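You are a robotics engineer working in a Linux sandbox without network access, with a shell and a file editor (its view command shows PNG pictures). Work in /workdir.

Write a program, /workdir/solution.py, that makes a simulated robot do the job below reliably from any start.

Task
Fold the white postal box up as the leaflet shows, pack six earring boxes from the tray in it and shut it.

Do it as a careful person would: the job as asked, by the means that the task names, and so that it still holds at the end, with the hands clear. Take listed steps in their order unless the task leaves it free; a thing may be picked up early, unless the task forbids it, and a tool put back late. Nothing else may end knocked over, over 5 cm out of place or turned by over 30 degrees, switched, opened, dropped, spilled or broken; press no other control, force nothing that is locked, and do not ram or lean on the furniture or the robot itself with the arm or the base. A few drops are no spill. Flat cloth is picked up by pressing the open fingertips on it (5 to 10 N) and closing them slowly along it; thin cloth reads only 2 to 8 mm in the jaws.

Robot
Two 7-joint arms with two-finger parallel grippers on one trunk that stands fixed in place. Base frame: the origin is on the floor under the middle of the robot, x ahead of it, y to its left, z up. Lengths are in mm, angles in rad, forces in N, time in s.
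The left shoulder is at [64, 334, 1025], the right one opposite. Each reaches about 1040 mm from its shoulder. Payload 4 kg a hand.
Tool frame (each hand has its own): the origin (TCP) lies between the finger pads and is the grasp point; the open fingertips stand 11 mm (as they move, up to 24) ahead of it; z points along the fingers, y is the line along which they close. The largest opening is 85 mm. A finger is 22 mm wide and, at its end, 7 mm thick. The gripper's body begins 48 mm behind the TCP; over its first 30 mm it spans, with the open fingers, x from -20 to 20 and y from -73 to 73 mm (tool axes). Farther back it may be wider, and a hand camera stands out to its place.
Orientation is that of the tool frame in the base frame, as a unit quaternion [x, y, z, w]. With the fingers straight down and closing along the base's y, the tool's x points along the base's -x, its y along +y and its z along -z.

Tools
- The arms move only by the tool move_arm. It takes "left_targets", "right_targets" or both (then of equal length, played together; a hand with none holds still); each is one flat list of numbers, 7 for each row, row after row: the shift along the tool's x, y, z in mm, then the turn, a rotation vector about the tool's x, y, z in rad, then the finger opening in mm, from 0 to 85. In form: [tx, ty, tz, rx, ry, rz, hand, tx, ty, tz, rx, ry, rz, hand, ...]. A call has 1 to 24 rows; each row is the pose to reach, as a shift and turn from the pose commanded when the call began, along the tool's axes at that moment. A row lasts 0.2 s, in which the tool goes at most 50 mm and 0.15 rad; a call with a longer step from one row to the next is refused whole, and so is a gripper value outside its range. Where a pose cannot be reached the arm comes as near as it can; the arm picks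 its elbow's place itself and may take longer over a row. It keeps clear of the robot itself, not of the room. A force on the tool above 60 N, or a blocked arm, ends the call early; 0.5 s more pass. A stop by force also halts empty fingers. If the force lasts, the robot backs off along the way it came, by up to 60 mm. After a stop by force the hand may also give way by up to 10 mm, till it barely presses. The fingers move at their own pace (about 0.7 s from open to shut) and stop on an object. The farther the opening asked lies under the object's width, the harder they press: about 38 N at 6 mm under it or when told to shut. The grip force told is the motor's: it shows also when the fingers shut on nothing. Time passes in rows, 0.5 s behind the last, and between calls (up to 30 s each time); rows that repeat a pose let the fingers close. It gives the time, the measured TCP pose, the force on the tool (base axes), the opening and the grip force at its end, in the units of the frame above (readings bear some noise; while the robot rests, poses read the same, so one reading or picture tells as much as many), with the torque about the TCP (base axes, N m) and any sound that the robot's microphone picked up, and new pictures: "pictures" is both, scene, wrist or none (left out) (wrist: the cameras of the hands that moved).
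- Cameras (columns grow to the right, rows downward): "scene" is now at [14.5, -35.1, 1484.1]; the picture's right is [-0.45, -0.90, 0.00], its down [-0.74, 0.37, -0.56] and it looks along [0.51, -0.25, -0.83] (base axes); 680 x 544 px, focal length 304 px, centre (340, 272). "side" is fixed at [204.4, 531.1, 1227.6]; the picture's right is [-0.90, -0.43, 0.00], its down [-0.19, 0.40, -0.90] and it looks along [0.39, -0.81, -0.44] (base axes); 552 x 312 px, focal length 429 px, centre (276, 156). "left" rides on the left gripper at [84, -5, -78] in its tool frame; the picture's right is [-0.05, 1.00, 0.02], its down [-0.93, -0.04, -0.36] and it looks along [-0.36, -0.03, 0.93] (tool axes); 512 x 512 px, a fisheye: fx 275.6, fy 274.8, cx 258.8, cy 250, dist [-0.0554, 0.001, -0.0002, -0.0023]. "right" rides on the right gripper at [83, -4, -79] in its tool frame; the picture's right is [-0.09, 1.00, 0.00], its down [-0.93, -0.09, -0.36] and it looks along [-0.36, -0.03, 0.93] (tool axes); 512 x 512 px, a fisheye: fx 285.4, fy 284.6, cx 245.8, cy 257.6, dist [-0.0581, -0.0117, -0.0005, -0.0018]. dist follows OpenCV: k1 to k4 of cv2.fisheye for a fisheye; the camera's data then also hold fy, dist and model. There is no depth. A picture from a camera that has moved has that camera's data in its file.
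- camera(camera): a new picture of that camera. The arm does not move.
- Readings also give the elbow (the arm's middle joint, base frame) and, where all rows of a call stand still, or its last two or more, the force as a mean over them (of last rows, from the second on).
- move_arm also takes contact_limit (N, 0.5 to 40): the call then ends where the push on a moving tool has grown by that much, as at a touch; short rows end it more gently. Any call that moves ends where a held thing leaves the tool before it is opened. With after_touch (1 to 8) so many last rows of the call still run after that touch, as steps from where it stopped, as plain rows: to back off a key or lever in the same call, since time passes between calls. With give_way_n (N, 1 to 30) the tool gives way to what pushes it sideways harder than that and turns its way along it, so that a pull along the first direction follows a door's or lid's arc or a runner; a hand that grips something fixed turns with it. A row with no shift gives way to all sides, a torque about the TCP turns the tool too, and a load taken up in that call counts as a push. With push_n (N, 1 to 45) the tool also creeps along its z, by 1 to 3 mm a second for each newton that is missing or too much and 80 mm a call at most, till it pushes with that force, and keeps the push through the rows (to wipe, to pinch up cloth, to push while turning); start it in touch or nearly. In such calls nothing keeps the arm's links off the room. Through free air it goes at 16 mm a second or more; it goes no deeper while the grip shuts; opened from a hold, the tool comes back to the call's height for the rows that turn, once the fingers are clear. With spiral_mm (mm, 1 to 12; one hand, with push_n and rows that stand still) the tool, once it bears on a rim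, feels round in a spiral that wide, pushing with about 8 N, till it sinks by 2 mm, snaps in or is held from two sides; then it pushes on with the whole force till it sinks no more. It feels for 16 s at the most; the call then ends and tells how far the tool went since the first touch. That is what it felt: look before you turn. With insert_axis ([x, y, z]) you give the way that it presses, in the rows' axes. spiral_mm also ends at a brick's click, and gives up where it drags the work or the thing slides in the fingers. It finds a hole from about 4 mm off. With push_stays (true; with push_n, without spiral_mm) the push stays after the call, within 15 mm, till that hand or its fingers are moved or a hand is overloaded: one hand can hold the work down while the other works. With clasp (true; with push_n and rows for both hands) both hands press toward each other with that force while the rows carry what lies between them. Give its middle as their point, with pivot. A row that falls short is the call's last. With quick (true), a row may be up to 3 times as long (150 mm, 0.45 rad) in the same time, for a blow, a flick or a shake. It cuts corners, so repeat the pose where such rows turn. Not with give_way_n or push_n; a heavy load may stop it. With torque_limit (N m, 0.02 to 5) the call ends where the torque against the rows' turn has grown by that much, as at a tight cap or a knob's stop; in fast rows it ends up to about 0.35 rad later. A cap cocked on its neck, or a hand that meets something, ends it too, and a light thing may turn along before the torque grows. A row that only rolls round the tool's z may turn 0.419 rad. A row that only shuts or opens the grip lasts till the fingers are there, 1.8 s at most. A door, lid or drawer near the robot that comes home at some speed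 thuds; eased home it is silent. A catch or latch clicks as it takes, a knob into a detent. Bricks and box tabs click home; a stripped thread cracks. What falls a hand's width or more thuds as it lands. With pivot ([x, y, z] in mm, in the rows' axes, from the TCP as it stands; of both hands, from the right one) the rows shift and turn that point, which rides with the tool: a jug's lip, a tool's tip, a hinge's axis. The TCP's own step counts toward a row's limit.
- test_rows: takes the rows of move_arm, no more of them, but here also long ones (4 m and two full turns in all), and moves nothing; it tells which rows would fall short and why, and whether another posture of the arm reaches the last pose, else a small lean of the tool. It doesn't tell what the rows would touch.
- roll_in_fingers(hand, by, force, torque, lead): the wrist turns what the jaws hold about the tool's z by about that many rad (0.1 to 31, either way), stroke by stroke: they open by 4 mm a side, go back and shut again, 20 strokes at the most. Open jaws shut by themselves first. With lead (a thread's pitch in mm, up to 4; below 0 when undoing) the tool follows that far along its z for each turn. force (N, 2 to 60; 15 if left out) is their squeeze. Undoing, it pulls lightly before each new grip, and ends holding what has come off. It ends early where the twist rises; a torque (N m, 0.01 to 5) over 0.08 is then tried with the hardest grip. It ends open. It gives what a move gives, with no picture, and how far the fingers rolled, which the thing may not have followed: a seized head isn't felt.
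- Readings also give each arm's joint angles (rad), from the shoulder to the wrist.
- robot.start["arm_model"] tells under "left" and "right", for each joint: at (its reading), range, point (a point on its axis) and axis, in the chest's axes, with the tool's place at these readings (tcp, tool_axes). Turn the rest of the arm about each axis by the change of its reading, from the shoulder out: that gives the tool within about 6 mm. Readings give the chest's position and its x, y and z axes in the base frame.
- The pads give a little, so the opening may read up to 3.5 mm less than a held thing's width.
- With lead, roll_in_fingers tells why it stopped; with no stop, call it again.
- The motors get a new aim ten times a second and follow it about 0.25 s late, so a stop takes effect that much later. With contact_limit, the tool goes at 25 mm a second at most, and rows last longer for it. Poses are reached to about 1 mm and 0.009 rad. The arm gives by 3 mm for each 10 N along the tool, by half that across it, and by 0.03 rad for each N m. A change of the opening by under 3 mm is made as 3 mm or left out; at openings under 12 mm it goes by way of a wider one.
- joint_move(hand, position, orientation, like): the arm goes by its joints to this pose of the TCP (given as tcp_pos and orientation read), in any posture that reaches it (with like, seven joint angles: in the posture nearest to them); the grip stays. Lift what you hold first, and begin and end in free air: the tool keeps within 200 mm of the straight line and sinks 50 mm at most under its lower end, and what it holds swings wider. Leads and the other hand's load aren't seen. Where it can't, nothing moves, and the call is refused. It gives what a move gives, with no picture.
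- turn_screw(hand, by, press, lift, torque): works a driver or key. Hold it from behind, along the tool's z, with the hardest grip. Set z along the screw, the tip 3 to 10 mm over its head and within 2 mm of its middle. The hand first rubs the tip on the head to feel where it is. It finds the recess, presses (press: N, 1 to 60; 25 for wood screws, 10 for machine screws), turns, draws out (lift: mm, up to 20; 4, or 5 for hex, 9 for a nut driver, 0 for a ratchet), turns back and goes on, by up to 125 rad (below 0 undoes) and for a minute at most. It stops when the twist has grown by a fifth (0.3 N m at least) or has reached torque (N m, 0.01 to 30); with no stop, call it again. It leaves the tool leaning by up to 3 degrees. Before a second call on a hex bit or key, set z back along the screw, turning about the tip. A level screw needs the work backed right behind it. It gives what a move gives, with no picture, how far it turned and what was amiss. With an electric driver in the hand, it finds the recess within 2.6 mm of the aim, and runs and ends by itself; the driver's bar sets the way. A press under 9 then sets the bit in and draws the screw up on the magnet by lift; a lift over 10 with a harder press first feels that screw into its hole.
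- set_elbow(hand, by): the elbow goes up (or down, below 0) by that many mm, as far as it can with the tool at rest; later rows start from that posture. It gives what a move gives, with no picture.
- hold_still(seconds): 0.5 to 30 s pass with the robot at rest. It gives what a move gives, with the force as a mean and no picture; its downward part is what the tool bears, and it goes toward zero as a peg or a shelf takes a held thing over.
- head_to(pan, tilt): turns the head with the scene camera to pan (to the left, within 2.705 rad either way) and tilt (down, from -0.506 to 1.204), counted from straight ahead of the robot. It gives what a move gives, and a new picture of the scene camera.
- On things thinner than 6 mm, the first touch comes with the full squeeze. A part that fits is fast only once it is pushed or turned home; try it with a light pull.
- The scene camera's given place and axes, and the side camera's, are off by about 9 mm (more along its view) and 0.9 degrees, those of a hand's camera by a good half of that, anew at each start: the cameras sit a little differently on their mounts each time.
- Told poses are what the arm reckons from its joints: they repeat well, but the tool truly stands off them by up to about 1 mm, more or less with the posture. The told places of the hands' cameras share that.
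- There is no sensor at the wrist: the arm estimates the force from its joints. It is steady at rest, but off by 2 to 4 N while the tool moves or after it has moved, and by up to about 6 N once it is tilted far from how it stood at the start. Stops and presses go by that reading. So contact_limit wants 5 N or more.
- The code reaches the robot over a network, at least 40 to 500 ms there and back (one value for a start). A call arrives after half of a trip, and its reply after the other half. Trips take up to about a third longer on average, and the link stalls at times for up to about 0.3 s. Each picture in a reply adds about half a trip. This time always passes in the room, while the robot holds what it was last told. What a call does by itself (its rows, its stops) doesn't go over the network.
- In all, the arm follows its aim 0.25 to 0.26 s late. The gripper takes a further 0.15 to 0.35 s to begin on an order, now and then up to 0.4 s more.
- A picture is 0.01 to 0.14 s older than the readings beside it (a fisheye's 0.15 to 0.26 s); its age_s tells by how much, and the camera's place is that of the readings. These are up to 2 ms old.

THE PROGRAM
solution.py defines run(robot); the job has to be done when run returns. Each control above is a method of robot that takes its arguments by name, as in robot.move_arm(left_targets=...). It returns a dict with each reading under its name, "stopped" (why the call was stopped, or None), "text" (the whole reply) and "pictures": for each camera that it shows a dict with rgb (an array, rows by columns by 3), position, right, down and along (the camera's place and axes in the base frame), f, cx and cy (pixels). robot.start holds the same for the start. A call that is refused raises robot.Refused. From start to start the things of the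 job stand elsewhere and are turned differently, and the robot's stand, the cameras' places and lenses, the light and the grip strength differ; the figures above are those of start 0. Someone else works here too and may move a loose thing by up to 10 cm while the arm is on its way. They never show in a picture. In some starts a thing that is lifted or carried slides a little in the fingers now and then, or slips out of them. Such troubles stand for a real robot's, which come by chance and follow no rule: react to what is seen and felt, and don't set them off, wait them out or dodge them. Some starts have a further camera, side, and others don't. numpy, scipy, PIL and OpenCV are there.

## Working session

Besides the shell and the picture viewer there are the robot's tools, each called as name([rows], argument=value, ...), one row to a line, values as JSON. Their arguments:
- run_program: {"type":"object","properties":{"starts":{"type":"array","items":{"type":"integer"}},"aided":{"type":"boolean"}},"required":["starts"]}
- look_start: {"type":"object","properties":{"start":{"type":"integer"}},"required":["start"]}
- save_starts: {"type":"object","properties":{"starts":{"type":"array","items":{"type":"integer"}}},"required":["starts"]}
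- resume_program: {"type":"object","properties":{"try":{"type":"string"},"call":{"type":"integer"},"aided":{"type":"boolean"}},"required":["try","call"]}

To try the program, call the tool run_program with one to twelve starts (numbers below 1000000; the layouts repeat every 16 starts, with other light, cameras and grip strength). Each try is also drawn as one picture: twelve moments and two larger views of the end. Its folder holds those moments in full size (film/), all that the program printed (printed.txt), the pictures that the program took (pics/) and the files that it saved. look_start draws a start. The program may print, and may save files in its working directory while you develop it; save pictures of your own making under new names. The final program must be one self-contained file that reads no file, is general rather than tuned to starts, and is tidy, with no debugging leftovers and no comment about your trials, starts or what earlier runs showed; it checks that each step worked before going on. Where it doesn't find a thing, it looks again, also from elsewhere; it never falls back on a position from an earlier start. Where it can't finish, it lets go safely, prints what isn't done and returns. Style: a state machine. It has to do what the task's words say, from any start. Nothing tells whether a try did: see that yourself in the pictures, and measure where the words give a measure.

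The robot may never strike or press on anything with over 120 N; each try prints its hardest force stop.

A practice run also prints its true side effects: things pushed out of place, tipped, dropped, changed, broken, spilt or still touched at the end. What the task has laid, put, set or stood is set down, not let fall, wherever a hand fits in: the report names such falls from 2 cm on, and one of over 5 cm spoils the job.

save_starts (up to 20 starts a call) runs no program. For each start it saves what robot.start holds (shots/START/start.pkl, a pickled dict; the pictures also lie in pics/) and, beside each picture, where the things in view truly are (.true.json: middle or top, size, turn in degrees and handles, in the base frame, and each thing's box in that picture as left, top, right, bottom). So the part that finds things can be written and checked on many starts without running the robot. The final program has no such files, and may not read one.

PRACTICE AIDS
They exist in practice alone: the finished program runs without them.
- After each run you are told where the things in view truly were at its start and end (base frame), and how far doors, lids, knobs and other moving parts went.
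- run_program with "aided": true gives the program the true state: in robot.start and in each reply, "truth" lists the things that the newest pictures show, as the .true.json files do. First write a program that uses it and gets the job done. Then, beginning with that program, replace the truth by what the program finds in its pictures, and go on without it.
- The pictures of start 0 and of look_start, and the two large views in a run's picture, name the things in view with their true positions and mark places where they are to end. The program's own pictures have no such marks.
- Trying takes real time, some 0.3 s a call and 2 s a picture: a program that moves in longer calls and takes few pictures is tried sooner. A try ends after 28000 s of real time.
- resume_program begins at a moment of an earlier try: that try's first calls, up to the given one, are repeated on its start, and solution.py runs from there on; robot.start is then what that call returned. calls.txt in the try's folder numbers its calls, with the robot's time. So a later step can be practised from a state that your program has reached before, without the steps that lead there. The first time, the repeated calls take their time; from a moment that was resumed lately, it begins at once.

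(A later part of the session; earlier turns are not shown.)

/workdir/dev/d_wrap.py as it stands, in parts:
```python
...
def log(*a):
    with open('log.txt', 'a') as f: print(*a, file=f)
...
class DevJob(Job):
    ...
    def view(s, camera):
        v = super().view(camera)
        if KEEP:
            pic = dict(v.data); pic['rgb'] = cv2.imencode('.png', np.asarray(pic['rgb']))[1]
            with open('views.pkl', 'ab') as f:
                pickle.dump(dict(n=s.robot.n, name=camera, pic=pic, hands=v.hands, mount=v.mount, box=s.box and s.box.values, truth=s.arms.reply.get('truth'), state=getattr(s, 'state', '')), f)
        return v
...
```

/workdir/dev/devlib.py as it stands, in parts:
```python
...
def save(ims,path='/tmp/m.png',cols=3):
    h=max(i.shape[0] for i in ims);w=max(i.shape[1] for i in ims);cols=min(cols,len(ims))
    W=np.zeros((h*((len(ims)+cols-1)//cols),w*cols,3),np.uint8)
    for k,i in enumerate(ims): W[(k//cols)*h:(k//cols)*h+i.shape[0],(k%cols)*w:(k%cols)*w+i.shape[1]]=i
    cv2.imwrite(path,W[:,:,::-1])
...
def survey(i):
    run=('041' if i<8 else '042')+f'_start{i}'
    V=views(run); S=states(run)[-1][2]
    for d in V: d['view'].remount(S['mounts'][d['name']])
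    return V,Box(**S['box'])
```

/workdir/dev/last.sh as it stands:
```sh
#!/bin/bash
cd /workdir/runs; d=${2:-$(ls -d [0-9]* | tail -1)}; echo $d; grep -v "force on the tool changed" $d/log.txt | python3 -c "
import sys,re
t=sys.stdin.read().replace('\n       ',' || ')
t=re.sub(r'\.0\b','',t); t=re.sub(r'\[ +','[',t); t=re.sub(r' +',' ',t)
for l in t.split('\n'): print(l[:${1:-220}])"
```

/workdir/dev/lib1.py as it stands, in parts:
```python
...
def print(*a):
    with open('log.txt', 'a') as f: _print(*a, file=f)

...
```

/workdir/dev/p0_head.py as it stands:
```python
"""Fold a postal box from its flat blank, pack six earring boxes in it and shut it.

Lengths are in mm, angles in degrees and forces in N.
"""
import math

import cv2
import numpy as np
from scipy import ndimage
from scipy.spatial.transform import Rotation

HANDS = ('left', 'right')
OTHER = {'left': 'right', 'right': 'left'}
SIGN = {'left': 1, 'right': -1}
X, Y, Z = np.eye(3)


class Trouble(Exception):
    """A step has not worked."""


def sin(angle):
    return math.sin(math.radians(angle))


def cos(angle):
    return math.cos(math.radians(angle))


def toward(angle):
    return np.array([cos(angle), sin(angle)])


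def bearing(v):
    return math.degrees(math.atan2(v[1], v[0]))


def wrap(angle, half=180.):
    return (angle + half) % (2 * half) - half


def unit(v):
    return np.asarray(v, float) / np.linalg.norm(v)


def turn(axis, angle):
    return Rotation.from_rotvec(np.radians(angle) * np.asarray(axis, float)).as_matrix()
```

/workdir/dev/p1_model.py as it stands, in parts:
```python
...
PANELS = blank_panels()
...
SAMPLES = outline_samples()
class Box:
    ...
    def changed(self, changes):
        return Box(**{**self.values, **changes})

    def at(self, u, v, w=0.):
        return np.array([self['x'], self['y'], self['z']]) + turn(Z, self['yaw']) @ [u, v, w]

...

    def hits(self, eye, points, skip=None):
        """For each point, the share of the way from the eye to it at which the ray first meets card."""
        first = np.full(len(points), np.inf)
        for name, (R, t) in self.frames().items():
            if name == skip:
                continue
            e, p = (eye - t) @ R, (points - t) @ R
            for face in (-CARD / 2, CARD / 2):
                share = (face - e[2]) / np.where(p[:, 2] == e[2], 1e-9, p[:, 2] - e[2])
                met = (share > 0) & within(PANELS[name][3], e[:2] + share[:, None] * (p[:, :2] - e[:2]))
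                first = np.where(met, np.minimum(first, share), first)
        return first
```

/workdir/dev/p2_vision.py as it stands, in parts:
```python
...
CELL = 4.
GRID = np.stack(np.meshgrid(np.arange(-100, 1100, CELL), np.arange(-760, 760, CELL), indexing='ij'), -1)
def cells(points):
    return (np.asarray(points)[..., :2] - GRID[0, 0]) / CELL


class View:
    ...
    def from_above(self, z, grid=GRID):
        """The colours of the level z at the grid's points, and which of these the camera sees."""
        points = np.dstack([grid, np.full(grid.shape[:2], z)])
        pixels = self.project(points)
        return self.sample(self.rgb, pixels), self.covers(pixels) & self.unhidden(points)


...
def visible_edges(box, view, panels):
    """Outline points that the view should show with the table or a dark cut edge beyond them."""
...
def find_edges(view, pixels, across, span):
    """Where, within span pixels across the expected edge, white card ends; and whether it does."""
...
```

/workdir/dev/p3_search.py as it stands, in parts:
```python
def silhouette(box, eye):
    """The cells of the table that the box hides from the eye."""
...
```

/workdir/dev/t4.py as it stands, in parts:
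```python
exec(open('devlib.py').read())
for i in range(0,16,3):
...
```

View /tmp/m.png

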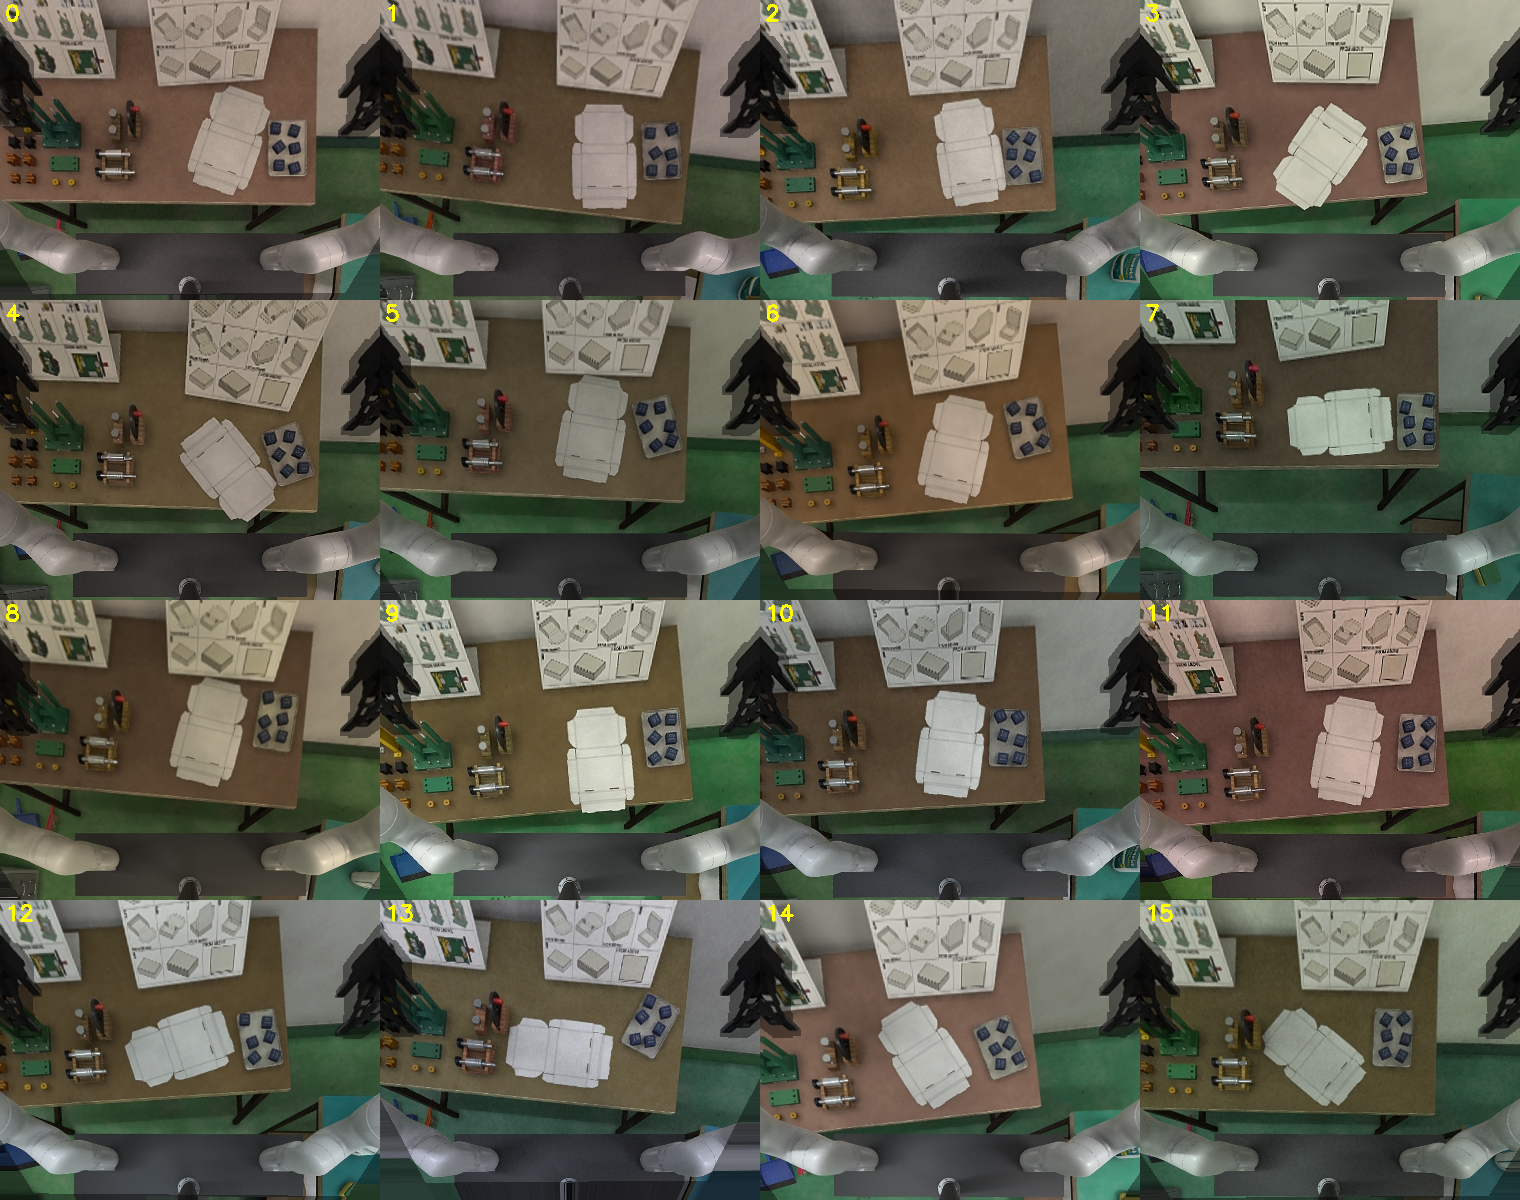

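```bash
cd /workdir/runs; ls 032_start1 037_start1; for r in 024 025 026 029 031 032 037; do echo "=== $r"; f=$(ls ${r}_start1/*.py 2>/dev/null | head -1); [ -n "$f" ] && sed -n '/^def run(robot)/,$p' $f; done; ../dev/last.sh 200 032_start1 | head -40
```

```text
032_start1:
calls.txt
film
film.png
log.txt
pics
printed.txt
solution.py

037_start1:
calls.txt
film
film.png
log.txt
pics
printed.txt
solution.py
=== 024
def run(robot):
    w = W(robot); A = w.A
    w.locate()
    w.ear('right', -1, -1, side=90); w.nudge('right', -1)
    w.park('right'); w.park('left'); w.log('', 'left', 'scene'); w.locate()
    w.hold('right', 0, -40, -90)
    w.ear('left', -1, 1, side=90); w.nudge('left', 1)
    w.park('right'); w.park('left'); w.log('', 'left', 'scene'); w.locate()
    w.carry('left', 1, 420, -100, 90)
    w.park('left', 90); w.park('right', -90); w.log('', 'left', 'scene'); w.locate()
    w.front('right')
    w.curl('right', 10)
    w.roll('right')
    A.by('right', [0, 0, 0], pictures='both'); A.truth()
=== 025
def run(robot):
    w = W(robot); A = w.A
    w.locate()
    w.ear('right', -1, -1, side=90); w.nudge('right', -1)
    w.park('right'); w.park('left'); w.log('', 'left', 'scene'); w.locate()
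    w.hold('right', 0, -40, -90)
    w.ear('left', -1, 1, side=90); w.nudge('left', 1)
    w.park('right'); w.park('left'); w.log('', 'left', 'scene'); w.locate()
    w.carry('left', 1, 420, -100, 90)
    w.park('left', 90); w.park('right', -90); w.log('', 'left', 'scene'); w.locate()
    w.front('right')
    w.curl('right', 10)
    w.roll('right')
    A.by('right', [0, 0, 0], pictures='both'); A.truth()
=== 026
def run(robot):
    w = W(robot); A = w.A
    w.locate()
    w.front('right')
    assert A.angles()['front wall'] > 30
    w.curl('right', 10)
    w.roll('right')
    A.by('right', [0, 0, 0], pictures='both'); A.truth()
=== 029
def run(robot):
    w = W(robot); A = w.A
    w.locate(); h = 'right'
    A.q['left'][6] = 0
    w.rise('left', 150)
    w.to(h, w.P(h, -64, 0, 48, -90), w=80)
    for z in (40, 37, 34, 31, 28):
        w.go(h, w.P(h, -64, 0, z, -90)); w.log('press', h, 'right')
    w.rise(h, 80); w.log('up', h, 'right')
    A.go(left=[520, 60, 960, 0, 0, 0, 85])
    A.go(left=[540, -100, 900, 0, -55, 0, 85], right=[420, -330, 950, A.q[h][3], 0, 0, 40]); A.go(left=[A.q['left']] * 2, pictures='both')
=== 031
def run(robot):
    w = W(robot); A = w.A
    A.q['right'][6] = 0; A.sync('right')
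    w.locate()
    w.back('left')
    w.ungrab('right'); w.log('', 'right', 'scene'); w.locate()
    assert A.angles()['back wall'] > 30
    w.go('left', w.P('left', 300, 0, 220, 0, gap=40))
    w.flap('left', (180, -88), -90, 30, 90, -12, 10)
    w.flap('left', (180, 88), 90, -30, -90, -12, -10)
    w.flap('left', (235, 0), 0, 0, -90, -25, 0, pre=13)
    w.close('left')
=== 032
def run(robot):
    w = W(robot); A = w.A
    w.locate()
    w.go('left', w.P('left', 300, 0, 220, 0, gap=40))
    w.flap('left', (180, -88), -90, 30, 90, -12, 10)
    w.flap('left', (180, 88), 90, -30, -90, -12, -10)
    w.flap('left', (235, 0), 0, 0, -90, -25, 0, pre=13)
    w.close('left')
=== 037
def run(robot):
    w = W(robot); A = w.A
    w.locate(); w.z = 737.1; w.y = -101
    w.flap('left', (235, 0), 0, 0, -90, -25, 0, pre=13, top=92)
    w.untip('right')
    w.close('left')
032_start1
[5] tipped t=472.6 | r [396.4 51.8 748.7] e=[0.7 -0.4 -0.4] f=[1.4 0.2 1. ] g=0 || [423, -87, 781] 89 38 bw=39.6 lbe=96.3 ls=91.7 l=3.7 lf=1.5 rbe=93.1 
[8] hold t=477.9 | r [396.9 52.8 741. ] e=[0. 0. 0.] f=[-1.9 -4.6 40.9] g=0 || [424, -83, 787] 89 42 bw=39.7 lbe=96.3 ls=91.7 l=2.5 lf=1.4 rbe=93.1 
lid frame 423.6906908778111 -100.72030774224399 {'name': 'white postal box', 'centre': [424, -83, 787], 'size': [183, 138, 3], 'yaw': -1, 'tilt': 42, 'foot_top_z': [739, 834]}
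[12] edge t=485.9 | l [554.5 77. 737.7] e=[4.7 -0.1 2.6] f=[6.2 -1. 0.4] g=40.9 || [424, -83, 787] 89 42 bw=39.7 lbe=96.3 ls=91.7 l=2.5 lf=1.4 rbe=93.1 
[13] first t=489.5 | l [557.7 76.8 742.5] e=[-0.8 -0.2 0.4] f=[-0.1 -1.1 -0.7] g=40.9 || [424, -83, 787] 89 42 bw=39.7 lbe=96.3 ls=91.7 l=2.5 lf=1.4 rbe=93.1 rlw=6.6 
[14] lift t=493.2 | l [540.7 77.4 759.9] e=[3.2 0.1 0.4] f=[4.7 0.5 -1.6] g=40.9 || [424, -83, 787] 89 42 bw=39.7 lbe=96.3 ls=91.7 l=2.5 lf=1.4 rbe=93.1 rlw=60.2 
[15] top t=496.3 | l [503.9 77.4 744.3] e=[0.2 -0.5 2.3] f=[0.4 0.5 4.4] g=40.9 || [424, -83, 787] 89 42 bw=39.7 lbe=96.3 ls=91.7 l=2.5 lf=1.4 rbe=93.1 rlw=169.1 
[15] held t=509.4 | l [503.8 77.4 743.8] e=[0.1 -0.5 1.8] f=[0.4 0.3 4.1] g=40.9 || [424, -83, 787] 89 42 bw=39.7 lbe=96.3 ls=91.7 l=2.5 lf=1.4 rbe=93.1 rlw=170.4 
[16] rest t=511.6 | l [546.7 77.2 760.3] e=[-0.2 0. -0.3] f=[-1.1 -0.1 -0.1] g=40.9 || [424, -83, 787] 89 42 bw=39.7 lbe=96.3 ls=91.7 l=2.5 lf=1.4 rbe=93.1 rlw=102.3 
[19] back t=519.8 | r [394. -4.9 803.5] e=[0. 0. 0.] f=[1.3 -0.4 0.9] g=0 || [424, -85, 783] 89 39 bw=39.4 fw=89.2 iw=88.3 lbe=96.3 ls=91.7 l=2.2 rbe=93.1 wt=90.6 
[23] tipped t=531.5 | r [456.7 67.6 748.9] e=[0.1 -0.5 -0.1] f=[1.4 0.8 0.9] g=0 || [424, -85, 783] 89 39 bw=39.4 lbe=96.3 l=2.2 lf=1.4 rbe=93.1 rlw=102.3 rs=91.8 
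[26] hold t=536.8 | r [457.5 68.2 740.7] e=[0. 0. 0.] f=[0.5 -5.6 40.1] g=0 || [424, -84, 786] 89 41 bw=39.5 lbe=96.3 l=2 lf=1.4 rbe=93.1 rlw=102.3 rs=91.8 
lid frame 423.7046173410224 -100.92246119921614 {'name': 'white postal box', 'centre': [424, -84, 786], 'size': [183, 138, 3], 'yaw': -1, 'tilt': 41, 'foot_top_z': [739, 833]}
[30] edge t=548 | l [299.8 80.8 737.1] e=[-4.1 -0.4 2. ] f=[-8.8 0.7 7.7] g=41.2 || [424, -84, 786] 89 41 bw=39.5 lbe=96.3 l=2 lf=1.4 rbe=93.1 rlw=102.3 rs=91.8 
[31] first t=551.5 | l [295.8 81.7 741.8] e=[-0. 0.4 -0.3] f=[0.7 0.1 -2.1] g=40.9 || [423, -83, 786] 89 41 bw=39.5 lbe=96.3 llw=1.3 l=2 lf=1.4 rbe=93.1 rlw=102.3 rs=91.8 
[32] lift t=555.2 | l [310.6 81.4 759.7] e=[-6.2 0.4 0.2] f=[-11.3 -0.3 2.9] g=40.9 || [423, -83, 786] 89 41 bw=39.5 lbe=96.3 llw=52.3 l=2 lf=1.4 rbe=93.1 rlw=102.3 rs=91.8 
[33] top t=558.2 | l [350.4 80.5 743.4] e=[-0.1 0.1 1.4] f=[-1.7 0.6 3.6] g=40.9 || [423, -83, 786] 89 41 bw=39.5 lbe=96.3 llw=170.9 l=2 lf=1.4 rbe=93.1 rlw=102.3 rs=91.8 
[33] held t=571.3 | l [350.5 80.6 743.1] e=[-0. 0.2 1.1] f=[-1.4 0.5 2.8] g=40.9 || [423, -83, 786] 89 41 bw=39.5 lbe=96.3 llw=171.7 l=2 lf=1.4 rbe=93.1 rlw=102.3 rs=91.8 
[34] rest t=573.5 | l [307.5 81.5 760.6] e=[0.2 0.3 -0. ] f=[0.6 -1.4 -2. ] g=40.9 || [423, -83, 786] 89 41 bw=39.5 lbe=96.3 llw=103.1 l=2 lf=1.4 rbe=93.1 rlw=102.3 rs=91.8 
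[37] back t=580.5 | r [449.8 -6.2 798.6] e=[0. 0. 0.] f=[0.7 -0.1 0.4] g=0 || [423, -85, 782] 89 39 bw=39.2 iw=88.3 lbe=96.3 l=1.8 rbe=93.1 rlw=102.3 rs=91.8 wt=90.6 
[41] tipped t=588.3 | r [426.6 69.5 749.5] e=[0.9 0.8 0.4] f=[2.7 -0.3 0.9] g=0 || [423, -85, 782] 89 39 bw=39.2 lbe=96.3 llw=103.1 ls=91.7 l=1.8 lf=1.4 rbe=93.1 rlw=102.3 
[44] hold t=593.5 | r [428. 72.7 739.6] e=[0. 0. 0.] f=[-1.1 -10.1 42.3] g=0 || [423, -83, 785] 89 41 bw=39.3 lbe=96.3 llw=103.1 l=1.8 lf=1.4 rbe=93.1 rlw=102.3 rs=91.8 
lid frame 422.7046173410224 -99.92246119921614 {'name': 'white postal box', 'centre': [423, -83, 785], 'size': [183, 138, 3], 'yaw': -1, 'tilt': 41, 'foot_top_z': [739, 832]}
[49] edge t=606.6 | l [428.6 173.2 737.2] e=[1.2 3.2 2.1] f=[0.5 5.8 7. ] g=40.9 || [424, -83, 785] 89 41 bw=39.3 lbe=96.3 llw=103.1 l=1.8 lf=1.3 rbe=93.1 rlw=102.3 
[50] first t=610.6 | l [427.2 176.3 741.5] e=[-0.3 -0.9 -0.6] f=[0.3 -1.9 -1.5] g=40.9 || [424, -83, 785] 89 41 bw=39.3 lbe=96.3 llw=103.1 l=1.8 lf=1.6 rbe=93.1 rlw=102.3 
[51] lift t=614.3 | l [427.5 160.4 760.9] e=[0.3 4.9 1.4] f=[0.8 9.8 5.3] g=40.9 || [424, -83, 785] 89 41 bw=39.3 lbe=96.3 llw=103.1 l=1.8 lf=58 rbe=93.1 rlw=102.3 
[52] top t=617 | l [426.1 122.2 744.5] e=[-0.5 -0.3 2.5] f=[0.5 0.9 7.9] g=40.3 || [424, -83, 785] 89 41 bw=39.3 lbe=96.3 llw=103.1 l=1.8 lf=168.5 rbe=93.1 rlw=102.3 rs=91.8 
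[52] held t=630.1 | l [426.2 122.2 744.4] e=[-0.4 -0.3 2.4] f=[0.5 0.9 7.3] g=40.3 || [424, -83, 785] 89 41 bw=39.3 lbe=96.3 llw=103.1 l=1.8 lf=168.6 rbe=93 rlw=102.3 rs=91.8 
[53] rest t=632.2 | l [427.1 165.5 760.6] e=[-0.2 -0.2 -0. ] f=[0. -1.1 0.3] g=40.3 || [424, -83, 785] 89 41 bw=39.3 lbe=96.3 llw=103.1 l=1.8 lf=101.2 rbe=93 rlw=102.3 
[56] back t=638.8 | r [419.7 -3.7 802.5] e=[0. 0. 0.] f=[0.1 -0.4 -0.4] g=0 || [424, -85, 782] 89 39 bw=39.1 fw=89.2 iw=88.3 lbe=96.3 ls=91.7 rbe=93 rs=91.8 wt=90.6 
[62] side grab t=650.9 | r [332.7 -124.4 753.6] e=[0.9 -1. 0.5] f=[2. 0.9 1. ] g=0 || [424, -85, 782] 89 39 bw=39.1 fw=89.2 iw=88.3 lbe=96.3 ls=91.7 rbe=93 rs=91.8 wt=90.6 
[66] pre t=655.9 | l [428.5 114. 824.6] e=[1. -0.9 -0.4] f=[2.3 -0.8 -1.5] g=50.4 || [424, -85, 782] 89 39 fw=89.2 iw=88.3 lbe=96.3 llw=103.1 ls=91.7 l=1.6 lf=101.2 wt=90.6 
[67] close t=659.1 | l [427.1 49.4 873.2] e=[0.7 -0.3 0.1] f=[1.6 0.6 -0.8] g=50.4 || [424, -85, 782] 89 39 bw=39.1 fw=89.2 iw=88.3 lbe=96.3 ls=91.7 l=1.6 lf=101.2 wt=90.6 
[68] close t=662.2 | l [425.2 -23.5 880.4] e=[0.1 -0.2 -0. ] f=[0.8 0.3 -0.7] g=50.4 || [424, -85, 782] 89 39 bw=39.1 fw=89.2 iw=88.3 lbe=96.3 ls=91.7 rbe=93 rs=91.8 wt=90.6 
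[69] close t=664.3 | l [425.3 -55. 859. ] e=[0.7 -0.7 -0.2] f=[1.2 -0.6 -1. ] g=50.4 || [424, -85, 782] 89 39 bw=39.1 fw=89.2 iw=88.3 lbe=96.3 ls=91.7 rbe=93 rs=91.8 wt=90.6 
[70] close t=666.1 | l [424.6 -69. 843.2] e=[0.3 -0.9 -0.3] f=[1.2 0.7 -0.1] g=50.4 || [424, -85, 782] 89 39 bw=39.1 fw=89.2 iw=88.3 lbe=96.3 ls=91.7 rbe=93 rs=91.8 wt=90.6 
[71] close t=667.8 | l [424.5 -74.3 828.2] e=[0.3 0. -0.2] f=[0.2 0.6 -0.5] g=50.4 || [424, -85, 782] 89 39 bw=39.1 fw=89.2 iw=88.3 lbe=96.3 ls=91.7 rbe=93 rs=91.8 wt=90.6 
[73] backstop t=673.1 | r [421.9 -163.8 749.3] e=[-0.7 0.7 -0.7] f=[3.1 0.8 0.2] g=50 || [424, -85, 782] 89 39 bw=39.1 fw=89.2 iw=88.3 lbe=96.3 ls=91.7 rbe=93 rs=91.8 wt=90.6 
[74] close t=675 | l [424.3 -81.6 810.8] e=[0.2 -0.2 -0.1] f=[1.8 -0.1 0.5] g=50.4 || [424, -85, 782] 89 39 bw=39.1 fw=89.2 iw=88.3 lbe=96.3 ls=91.7 rbe=93 rs=91.8 wt=90.6 
```

```bash
cd /workdir/dev && cat > p3b_table.txt <<'E'
E
rm p3b_table.txt; cat >> p3_search.py <<'E'

class Table:
    """The table's front edge, and how far each spot is from the things that stand on it."""

    def __init__(self, view, box):
        rgb, seen = view.from_above(box['z'])
        red, green, blue = np.log(cv2.GaussianBlur(rgb, (0, 0), 0.7) + 8).transpose(2, 0, 1)
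        colour = np.dstack([red - green, blue - green, 0.3 * green])
        from_box = CELL * ndimage.distance_transform_edt(~silhouette(box, view.eye))
        around = seen & (from_box > 10) & (from_box < 60)
        bare = around & (np.linalg.norm(colour - np.median(colour[around], 0), axis=2) < 0.08)
        x, y = ((GRID - box.at(0, 0)[:2]) / 300).transpose(2, 0, 1)
        terms = np.dstack([np.ones_like(x), x, y, x * x, x * y, y * y])
        for reach in (120, 240, 400):
            A = terms[bare]
            shading = terms @ np.linalg.solve(A.T @ A + np.diag([0, 5, 5, 50, 50, 50]), A.T @ colour[bare])
            bare = (np.linalg.norm(colour - shading, axis=2) < 0.085) & (from_box < reach)
            bare = ndimage.binary_propagation(around & bare, mask=ndimage.binary_opening(bare, iterations=2))
        columns = np.flatnonzero(bare.sum(0) > 25)
        front = GRID[bare[:, columns].argmax(0), columns]
        lines = [np.polyfit((a[1], b[1]), (a[0], b[0]), 1) for a in front[::4] for b in front[::4] if b[1] - a[1] > 100]
        if not lines:
            raise Trouble('the table is not in sight')
        self.edge = max(lines, key=lambda line: (np.abs(np.polyval(line, front[:, 1]) - front[:, 0]) < 6).sum())
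        things = ndimage.binary_opening(~bare & (from_box > 9) & (self.inland(GRID) > 15), np.ones((3, 3)))
        self.space = CELL * (ndimage.distance_transform_edt(~things) - ndimage.distance_transform_edt(things))

    def inland(self, points):
        return points[..., 0] - np.polyval(self.edge, points[..., 1])

    def room(self, points):
        return ndimage.map_coordinates(self.space, np.moveaxis(cells(points), -1, 0), order=1, mode='nearest')

E
cat > t5.py <<'E'
exec(open('devlib.py').read())
ims=[]
for i in range(16):
    V,box=survey(i)
    rgb,seen=V[-1]['view'].from_above(box['z'])
    t0=time.time(); T=Table(V[-1]['view'],box); print(i,T.edge,round(time.time()-t0,2))
    im=np.clip(rgb*1.3,0,255).astype(np.uint8)
    im[np.abs(T.space-4)<1]=(0,255,255)
    im[np.abs(T.inland(GRID))<2]=(255,0,0)
    im=im[50:270,50:330][::-1,::-1].copy()
    cv2.putText(im,str(i),(5,20),0,0.7,(255,255,0),2)
    ims.append(cv2.resize(im,None,fx=1.4,fy=1.4))
save(ims,cols=4)
E
python3 t5.py
```

```text
0 [  0.01 294.69] 0.24
1 [  0.11 259.78] 0.23
2 [ -0.05 243.27] 0.23
3 [ -0.08 297.67] 0.24
4 [  0.03 275.74] 0.24
5 [  0.04 319.02] 0.23
6 [ -0.09 268.16] 0.22
7 [ -0.01 438.32] 0.24
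8 [  0.09 313.2 ] 0.24
9 [ -0.08 263.66] 0.23
10 [ -0.05 279.55] 0.22
11 [ -0.07 249.2 ] 0.23
12 [ -0.06 321.62] 0.25
13 [  0.11 294.86] 0.26
14 [ -0.11 237.5 ] 0.25
15 [  0.02 255.81] 0.26
```

View /tmp/m.png

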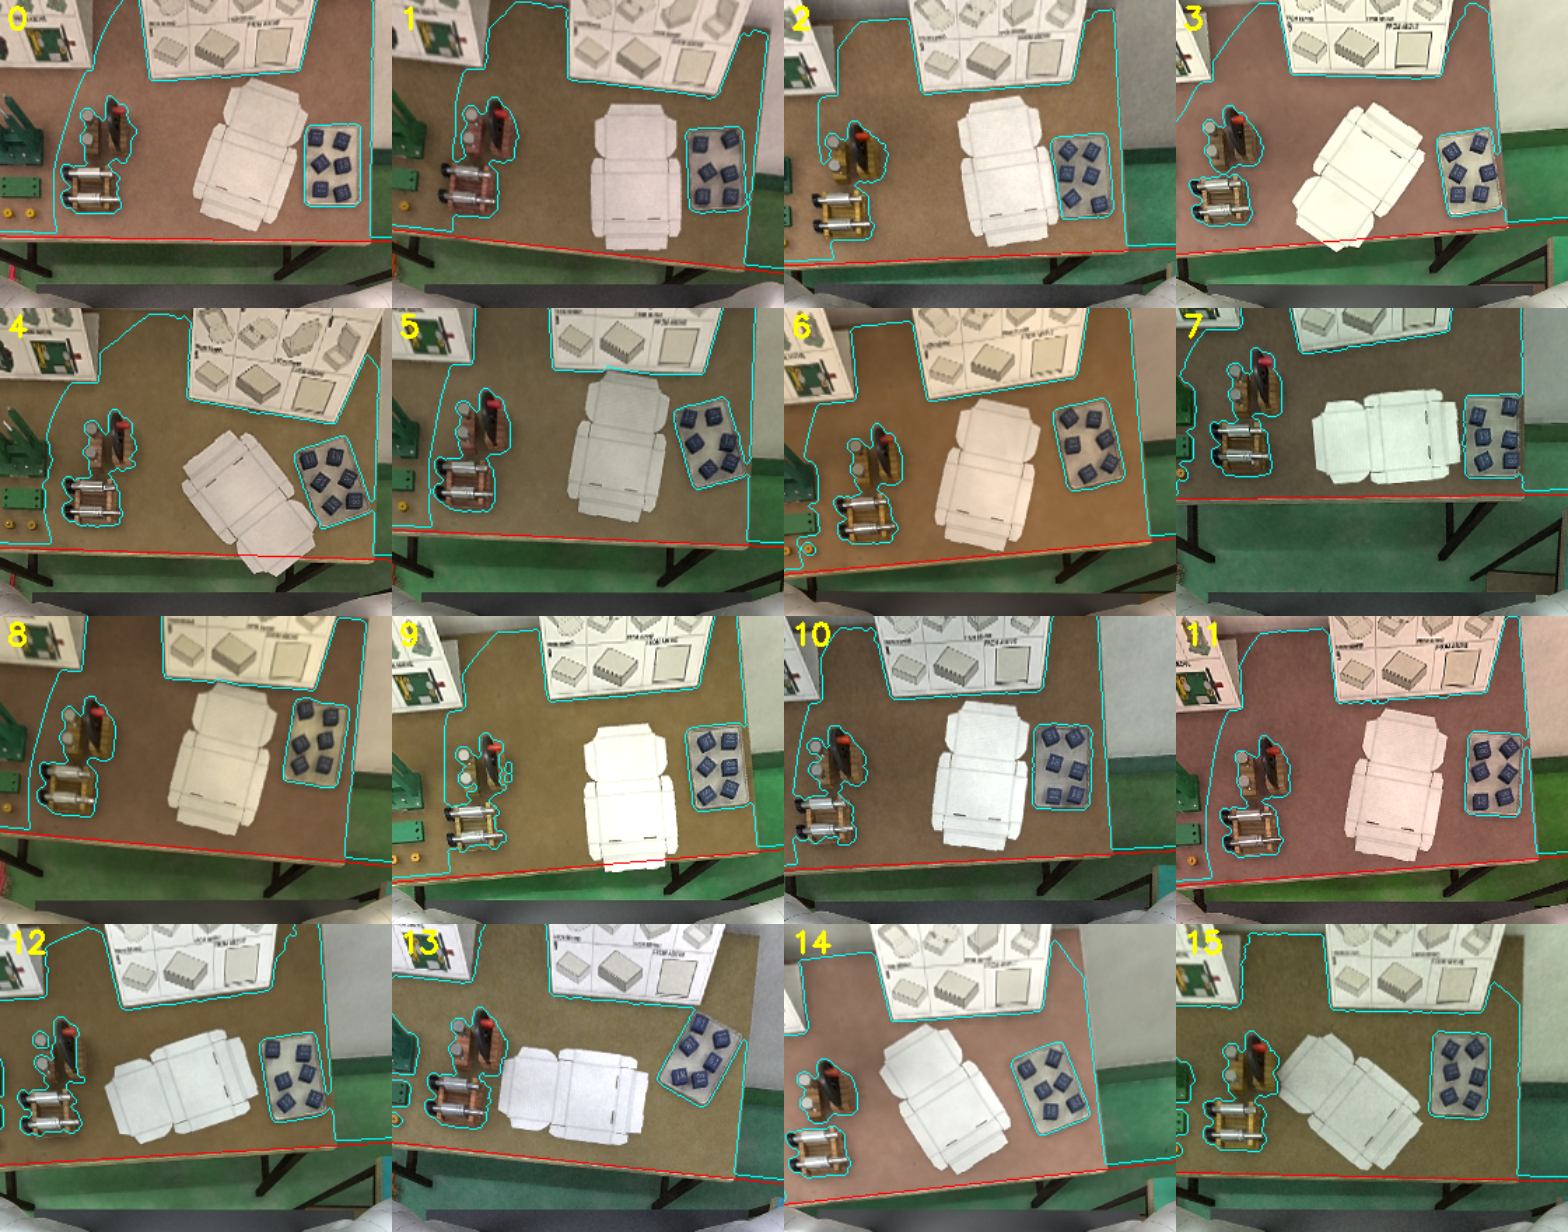

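```bash
cd /workdir/dev && python3 - <<'E'
s=open('p0_head.py').read()
s=s.replace("from scipy import ndimage\n","from scipy import ndimage, optimize\n")
open('p0_head.py','w').write(s)

s=open('p1_model.py').read()
s=s.replace("""    def hits(self, eye""","""    def footprint(self):
        \"\"\"Points (u, v) under the cut edges.\"\"\"
        frames = self.changed({'x': 0, 'y': 0, 'yaw': 0}).frames()
        return np.vstack([points[cut][::4] @ frames[name][0][:2, :2].T + frames[name][1][:2]
                          for name, (points, _, cut) in SAMPLES.items()])

    def hits(self, eye""")
open('p1_model.py','w').write(s)

s=open('p2_vision.py').read()
s+='''
def scan_crease(box, views, name, angles):
    """Gives the box with that crease at the angle at which the outline matches best."""
    def score(guess):
        return sum((2 * find_edges(view, pixels, across, 3)[1] - 1).sum()
                   for view in views for _, _, pixels, across in visible_edges(guess, view, moving))

    moving = [name]
    for panel, (parent, *_) in PANELS.items():
        if parent in moving:
            moving.append(panel)
    return max([box] + [box.changed({name: angle}) for angle in angles], key=score)

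'''
open('p2_vision.py','w').write(s)

s=open('p3_search.py').read()
s+='''    def crowding(self, places, spots):
        """For each place (x, y, yaw) of the box, how much its spots (u, v, room, way to the edge) lack."""
        places, spots = np.asarray(places, float)[..., None, :], np.asarray(spots, float)
        at = (places[..., 0] + 1j * places[..., 1]
              + (spots[:, 0] + 1j * spots[:, 1]) * np.exp(1j * np.radians(places[..., 2])))
        points = np.stack([at.real, at.imag], -1)
        return np.maximum(0, np.maximum(spots[:, 2] - self.room(points), spots[:, 3] - self.inland(points)))

    def best_place(self, spots):
        """Where the box has room and lies handy: before the robot, with its lid to the left."""
        places = np.mgrid[400:600:5, -220:140:5, 65:116:5].reshape(3, -1).T
        costs = np.concatenate([(self.crowding(part, spots) ** 2).sum(1) for part in np.array_split(places, 20)])
        return places[np.argmin(costs + (((places - HANDY) / (8, 20, 1.5)) ** 2).sum(1))]

    def way(self, start, goal, spots, steps=16):
        """Places along which the box can slide from start to goal clear of everything."""
        def strain(middle):
            places = np.vstack([start, middle.reshape(-1, 3), goal])
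            passed = np.vstack([places[1:-1], (places[1:] + places[:-1]) / 2])
            return np.r_[(np.diff(places, axis=0) * (1, 1, 3)).ravel(), self.crowding(passed, spots).ravel()]

        middle = optimize.least_squares(strain, np.linspace(start, goal, steps + 1)[1:-1].ravel(), max_nfev=40).x
        return np.vstack([start, middle.reshape(-1, 3), goal])

'''
s=s.replace('''
class Table:''','''
HANDY = (450, -50, 90)
OVERHANG = -1000


class Table:''')
open('p3_search.py','w').write(s)
E
cat > t6.py <<'E'
exec(open('devlib.py').read())
ims=[]
def flap_spots(hinge,out,length):
    o,a=toward(out),toward(out+90)
    return [(*(hinge+(length+d)*o+k*a),room,edge) for d,w,room,edge in ((6,30,20,20),(28,30,20,OVERHANG)) for k in(-w,0,w)]
def cam_spots(hinge,out,length):
    o,a=toward(out),toward(out+90)
    return [(*(hinge+(length+d)*o+k*a),room,edge) for d,w,room,edge in ((70,45,25,OVERHANG),(120,45,25,OVERHANG)) for k in(-w,w)]
for i in range(16):
    V,box=survey(i)
    rgb,seen=V[-1]['view'].from_above(box['z'])
    T=Table(V[-1]['view'],box); t0=time.time()
    start=np.array([box['x'],box['y'],90+wrap(box['yaw']-90)])
    cs={s:(T.crowding(start,flap_spots((0,91.5*s),90*s,37)).max().round(),T.crowding(start,cam_spots((0,91.5*s),90*s,37)).max().round()) for s in(1,-1)}
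    fp=[(u,v,18,OVERHANG) for u,v in box.footprint()]+[(0,0,0,90)]
    spots=fp+flap_spots((-69,0),180,79)+flap_spots((0,-91.5),-90,37)+cam_spots((0,-91.5),-90,37)
    goal=T.best_place(spots); way=T.way(start,goal,fp)
    print(i,cs,start.round(),goal,T.crowding(goal,spots).max().round(),T.crowding(way,fp).max(1).round()[:9],way[:,0].min().round(),round(time.time()-t0,1))
    im=np.clip(rgb*1.3,0,255).astype(np.uint8)
    for p in way[[4,8,12,16]]:
        m=silhouette(box.changed(dict(zip(('x','y','yaw'),p))),np.array([0,0,1e6]))
        im[m&~ndimage.binary_erosion(m)]=(0,255,0) if p[2]==goal[2] else (0,120,255)
    im=im[50:270,50:330][::-1,::-1].copy()
    cv2.putText(im,str(i),(5,20),0,0.7,(255,255,0),2)
    ims.append(cv2.resize(im,None,fx=1.2,fy=1.2))
save(ims,cols=4)
E
python3 t6.py
```

```text
0 {1: (np.float64(0.0), np.float64(0.0)), -1: (np.float64(3.0), np.float64(80.0))} [ 481. -142.  -19.] [445 -80  90] 1.0 [6. 2. 1. 0. 0. 0. 0. 0. 0.] 445.0 0.2
1 {1: (np.float64(0.0), np.float64(0.0)), -1: (np.float64(27.0), np.float64(88.0))} [ 413. -139.    0.] [450 -65  90] 0.0 [0. 0. 0. 0. 0. 0. 0. 0. 0.] 413.0 0.2
2 {1: (np.float64(0.0), np.float64(0.0)), -1: (np.float64(38.0), np.float64(84.0))} [431. -87.   9.] [450 -25  90] 1.0 [6. 1. 0. 1. 0. 0. 1. 0. 0.] 431.0 0.3
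3 {1: (np.float64(0.0), np.float64(36.0)), -1: (np.float64(0.0), np.float64(0.0))} [513.   7. 145.] [450  -5  90] 0.0 [0. 0. 0. 0. 0. 0. 0. 0. 0.] 450.0 0.2
4 {1: (np.float64(0.0), np.float64(47.0)), -1: (np.float64(0.0), np.float64(0.0))} [ 459. -123.  219.] [420 -70  90] 0.0 [6. 0. 0. 0. 0. 0. 0. 0. 0.] 420.0 0.2
5 {1: (np.float64(0.0), np.float64(0.0)), -1: (np.float64(0.0), np.float64(74.0))} [525. -84. -10.] [450 -50  90] 0.0 [4. 2. 0. 0. 0. 0. 0. 0. 0.] 450.0 0.3
6 {1: (np.float64(0.0), np.float64(19.0)), -1: (np.float64(0.0), np.float64(0.0))} [445. -16. -12.] [435 -60  90] 1.0 [0. 0. 0. 0. 0. 0. 0. 0. 0.] 435.0 0.2
7 {1: (np.float64(0.0), np.float64(0.0)), -1: (np.float64(0.0), np.float64(0.0))} [ 608. -100.   95.] [530 -50  90] 0.0 [5. 0. 0. 0. 0. 0. 0. 0. 0.] 530.0 0.2
8 {1: (np.float64(0.0), np.float64(0.0)), -1: (np.float64(0.0), np.float64(27.0))} [513. -67. -15.] [450 -50  90] 0.0 [6. 1. 0. 0. 0. 0. 0. 0. 0.] 450.0 0.2
9 {1: (np.float64(0.0), np.float64(0.0)), -1: (np.float64(0.0), np.float64(67.0))} [ 400. -124.    5.] [450 -65  90] 0.0 [0. 0. 0. 0. 0. 0. 0. 0. 0.] 400.0 0.2
10 {1: (np.float64(0.0), np.float64(0.0)), -1: (np.float64(28.0), np.float64(79.0))} [464.  -1.  -7.] [450  40  90] 0.0 [0. 0. 0. 0. 0. 0. 0. 0. 0.] 450.0 0.2
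11 {1: (np.float64(0.0), np.float64(0.0)), -1: (np.float64(0.0), np.float64(56.0))} [438. -64. -10.] [450 -50  90] 0.0 [0. 0. 0. 0. 0. 0. 0. 0. 0.] 438.0 0.2
12 {1: (np.float64(0.0), np.float64(0.0)), -1: (np.float64(0.0), np.float64(45.0))} [525. -14. 108.] [445 -15  90] 0.0 [0. 0. 0. 0. 0. 0. 0. 0. 0.] 445.0 0.2
13 {1: (np.float64(0.0), np.float64(0.0)), -1: (np.float64(0.0), np.float64(0.0))} [482. -16.  83.] [450 -40  90] 0.0 [8. 1. 0. 0. 0. 0. 0. 0. 0.] 450.0 0.3
14 {1: (np.float64(0.0), np.float64(0.0)), -1: (np.float64(0.0), np.float64(74.0))} [431.  70.  33.] [430  60  90] 0.0 [0. 0. 0. 0. 0. 0. 0. 0. 0.] 430.0 0.2
15 {1: (np.float64(0.0), np.float64(0.0)), -1: (np.float64(0.0), np.float64(20.0))} [435.  22.  50.] [400  20  90] 3.0 [7. 2. 0. 1. 3. 1. 0. 0. 0.] 389.0 0.5
```

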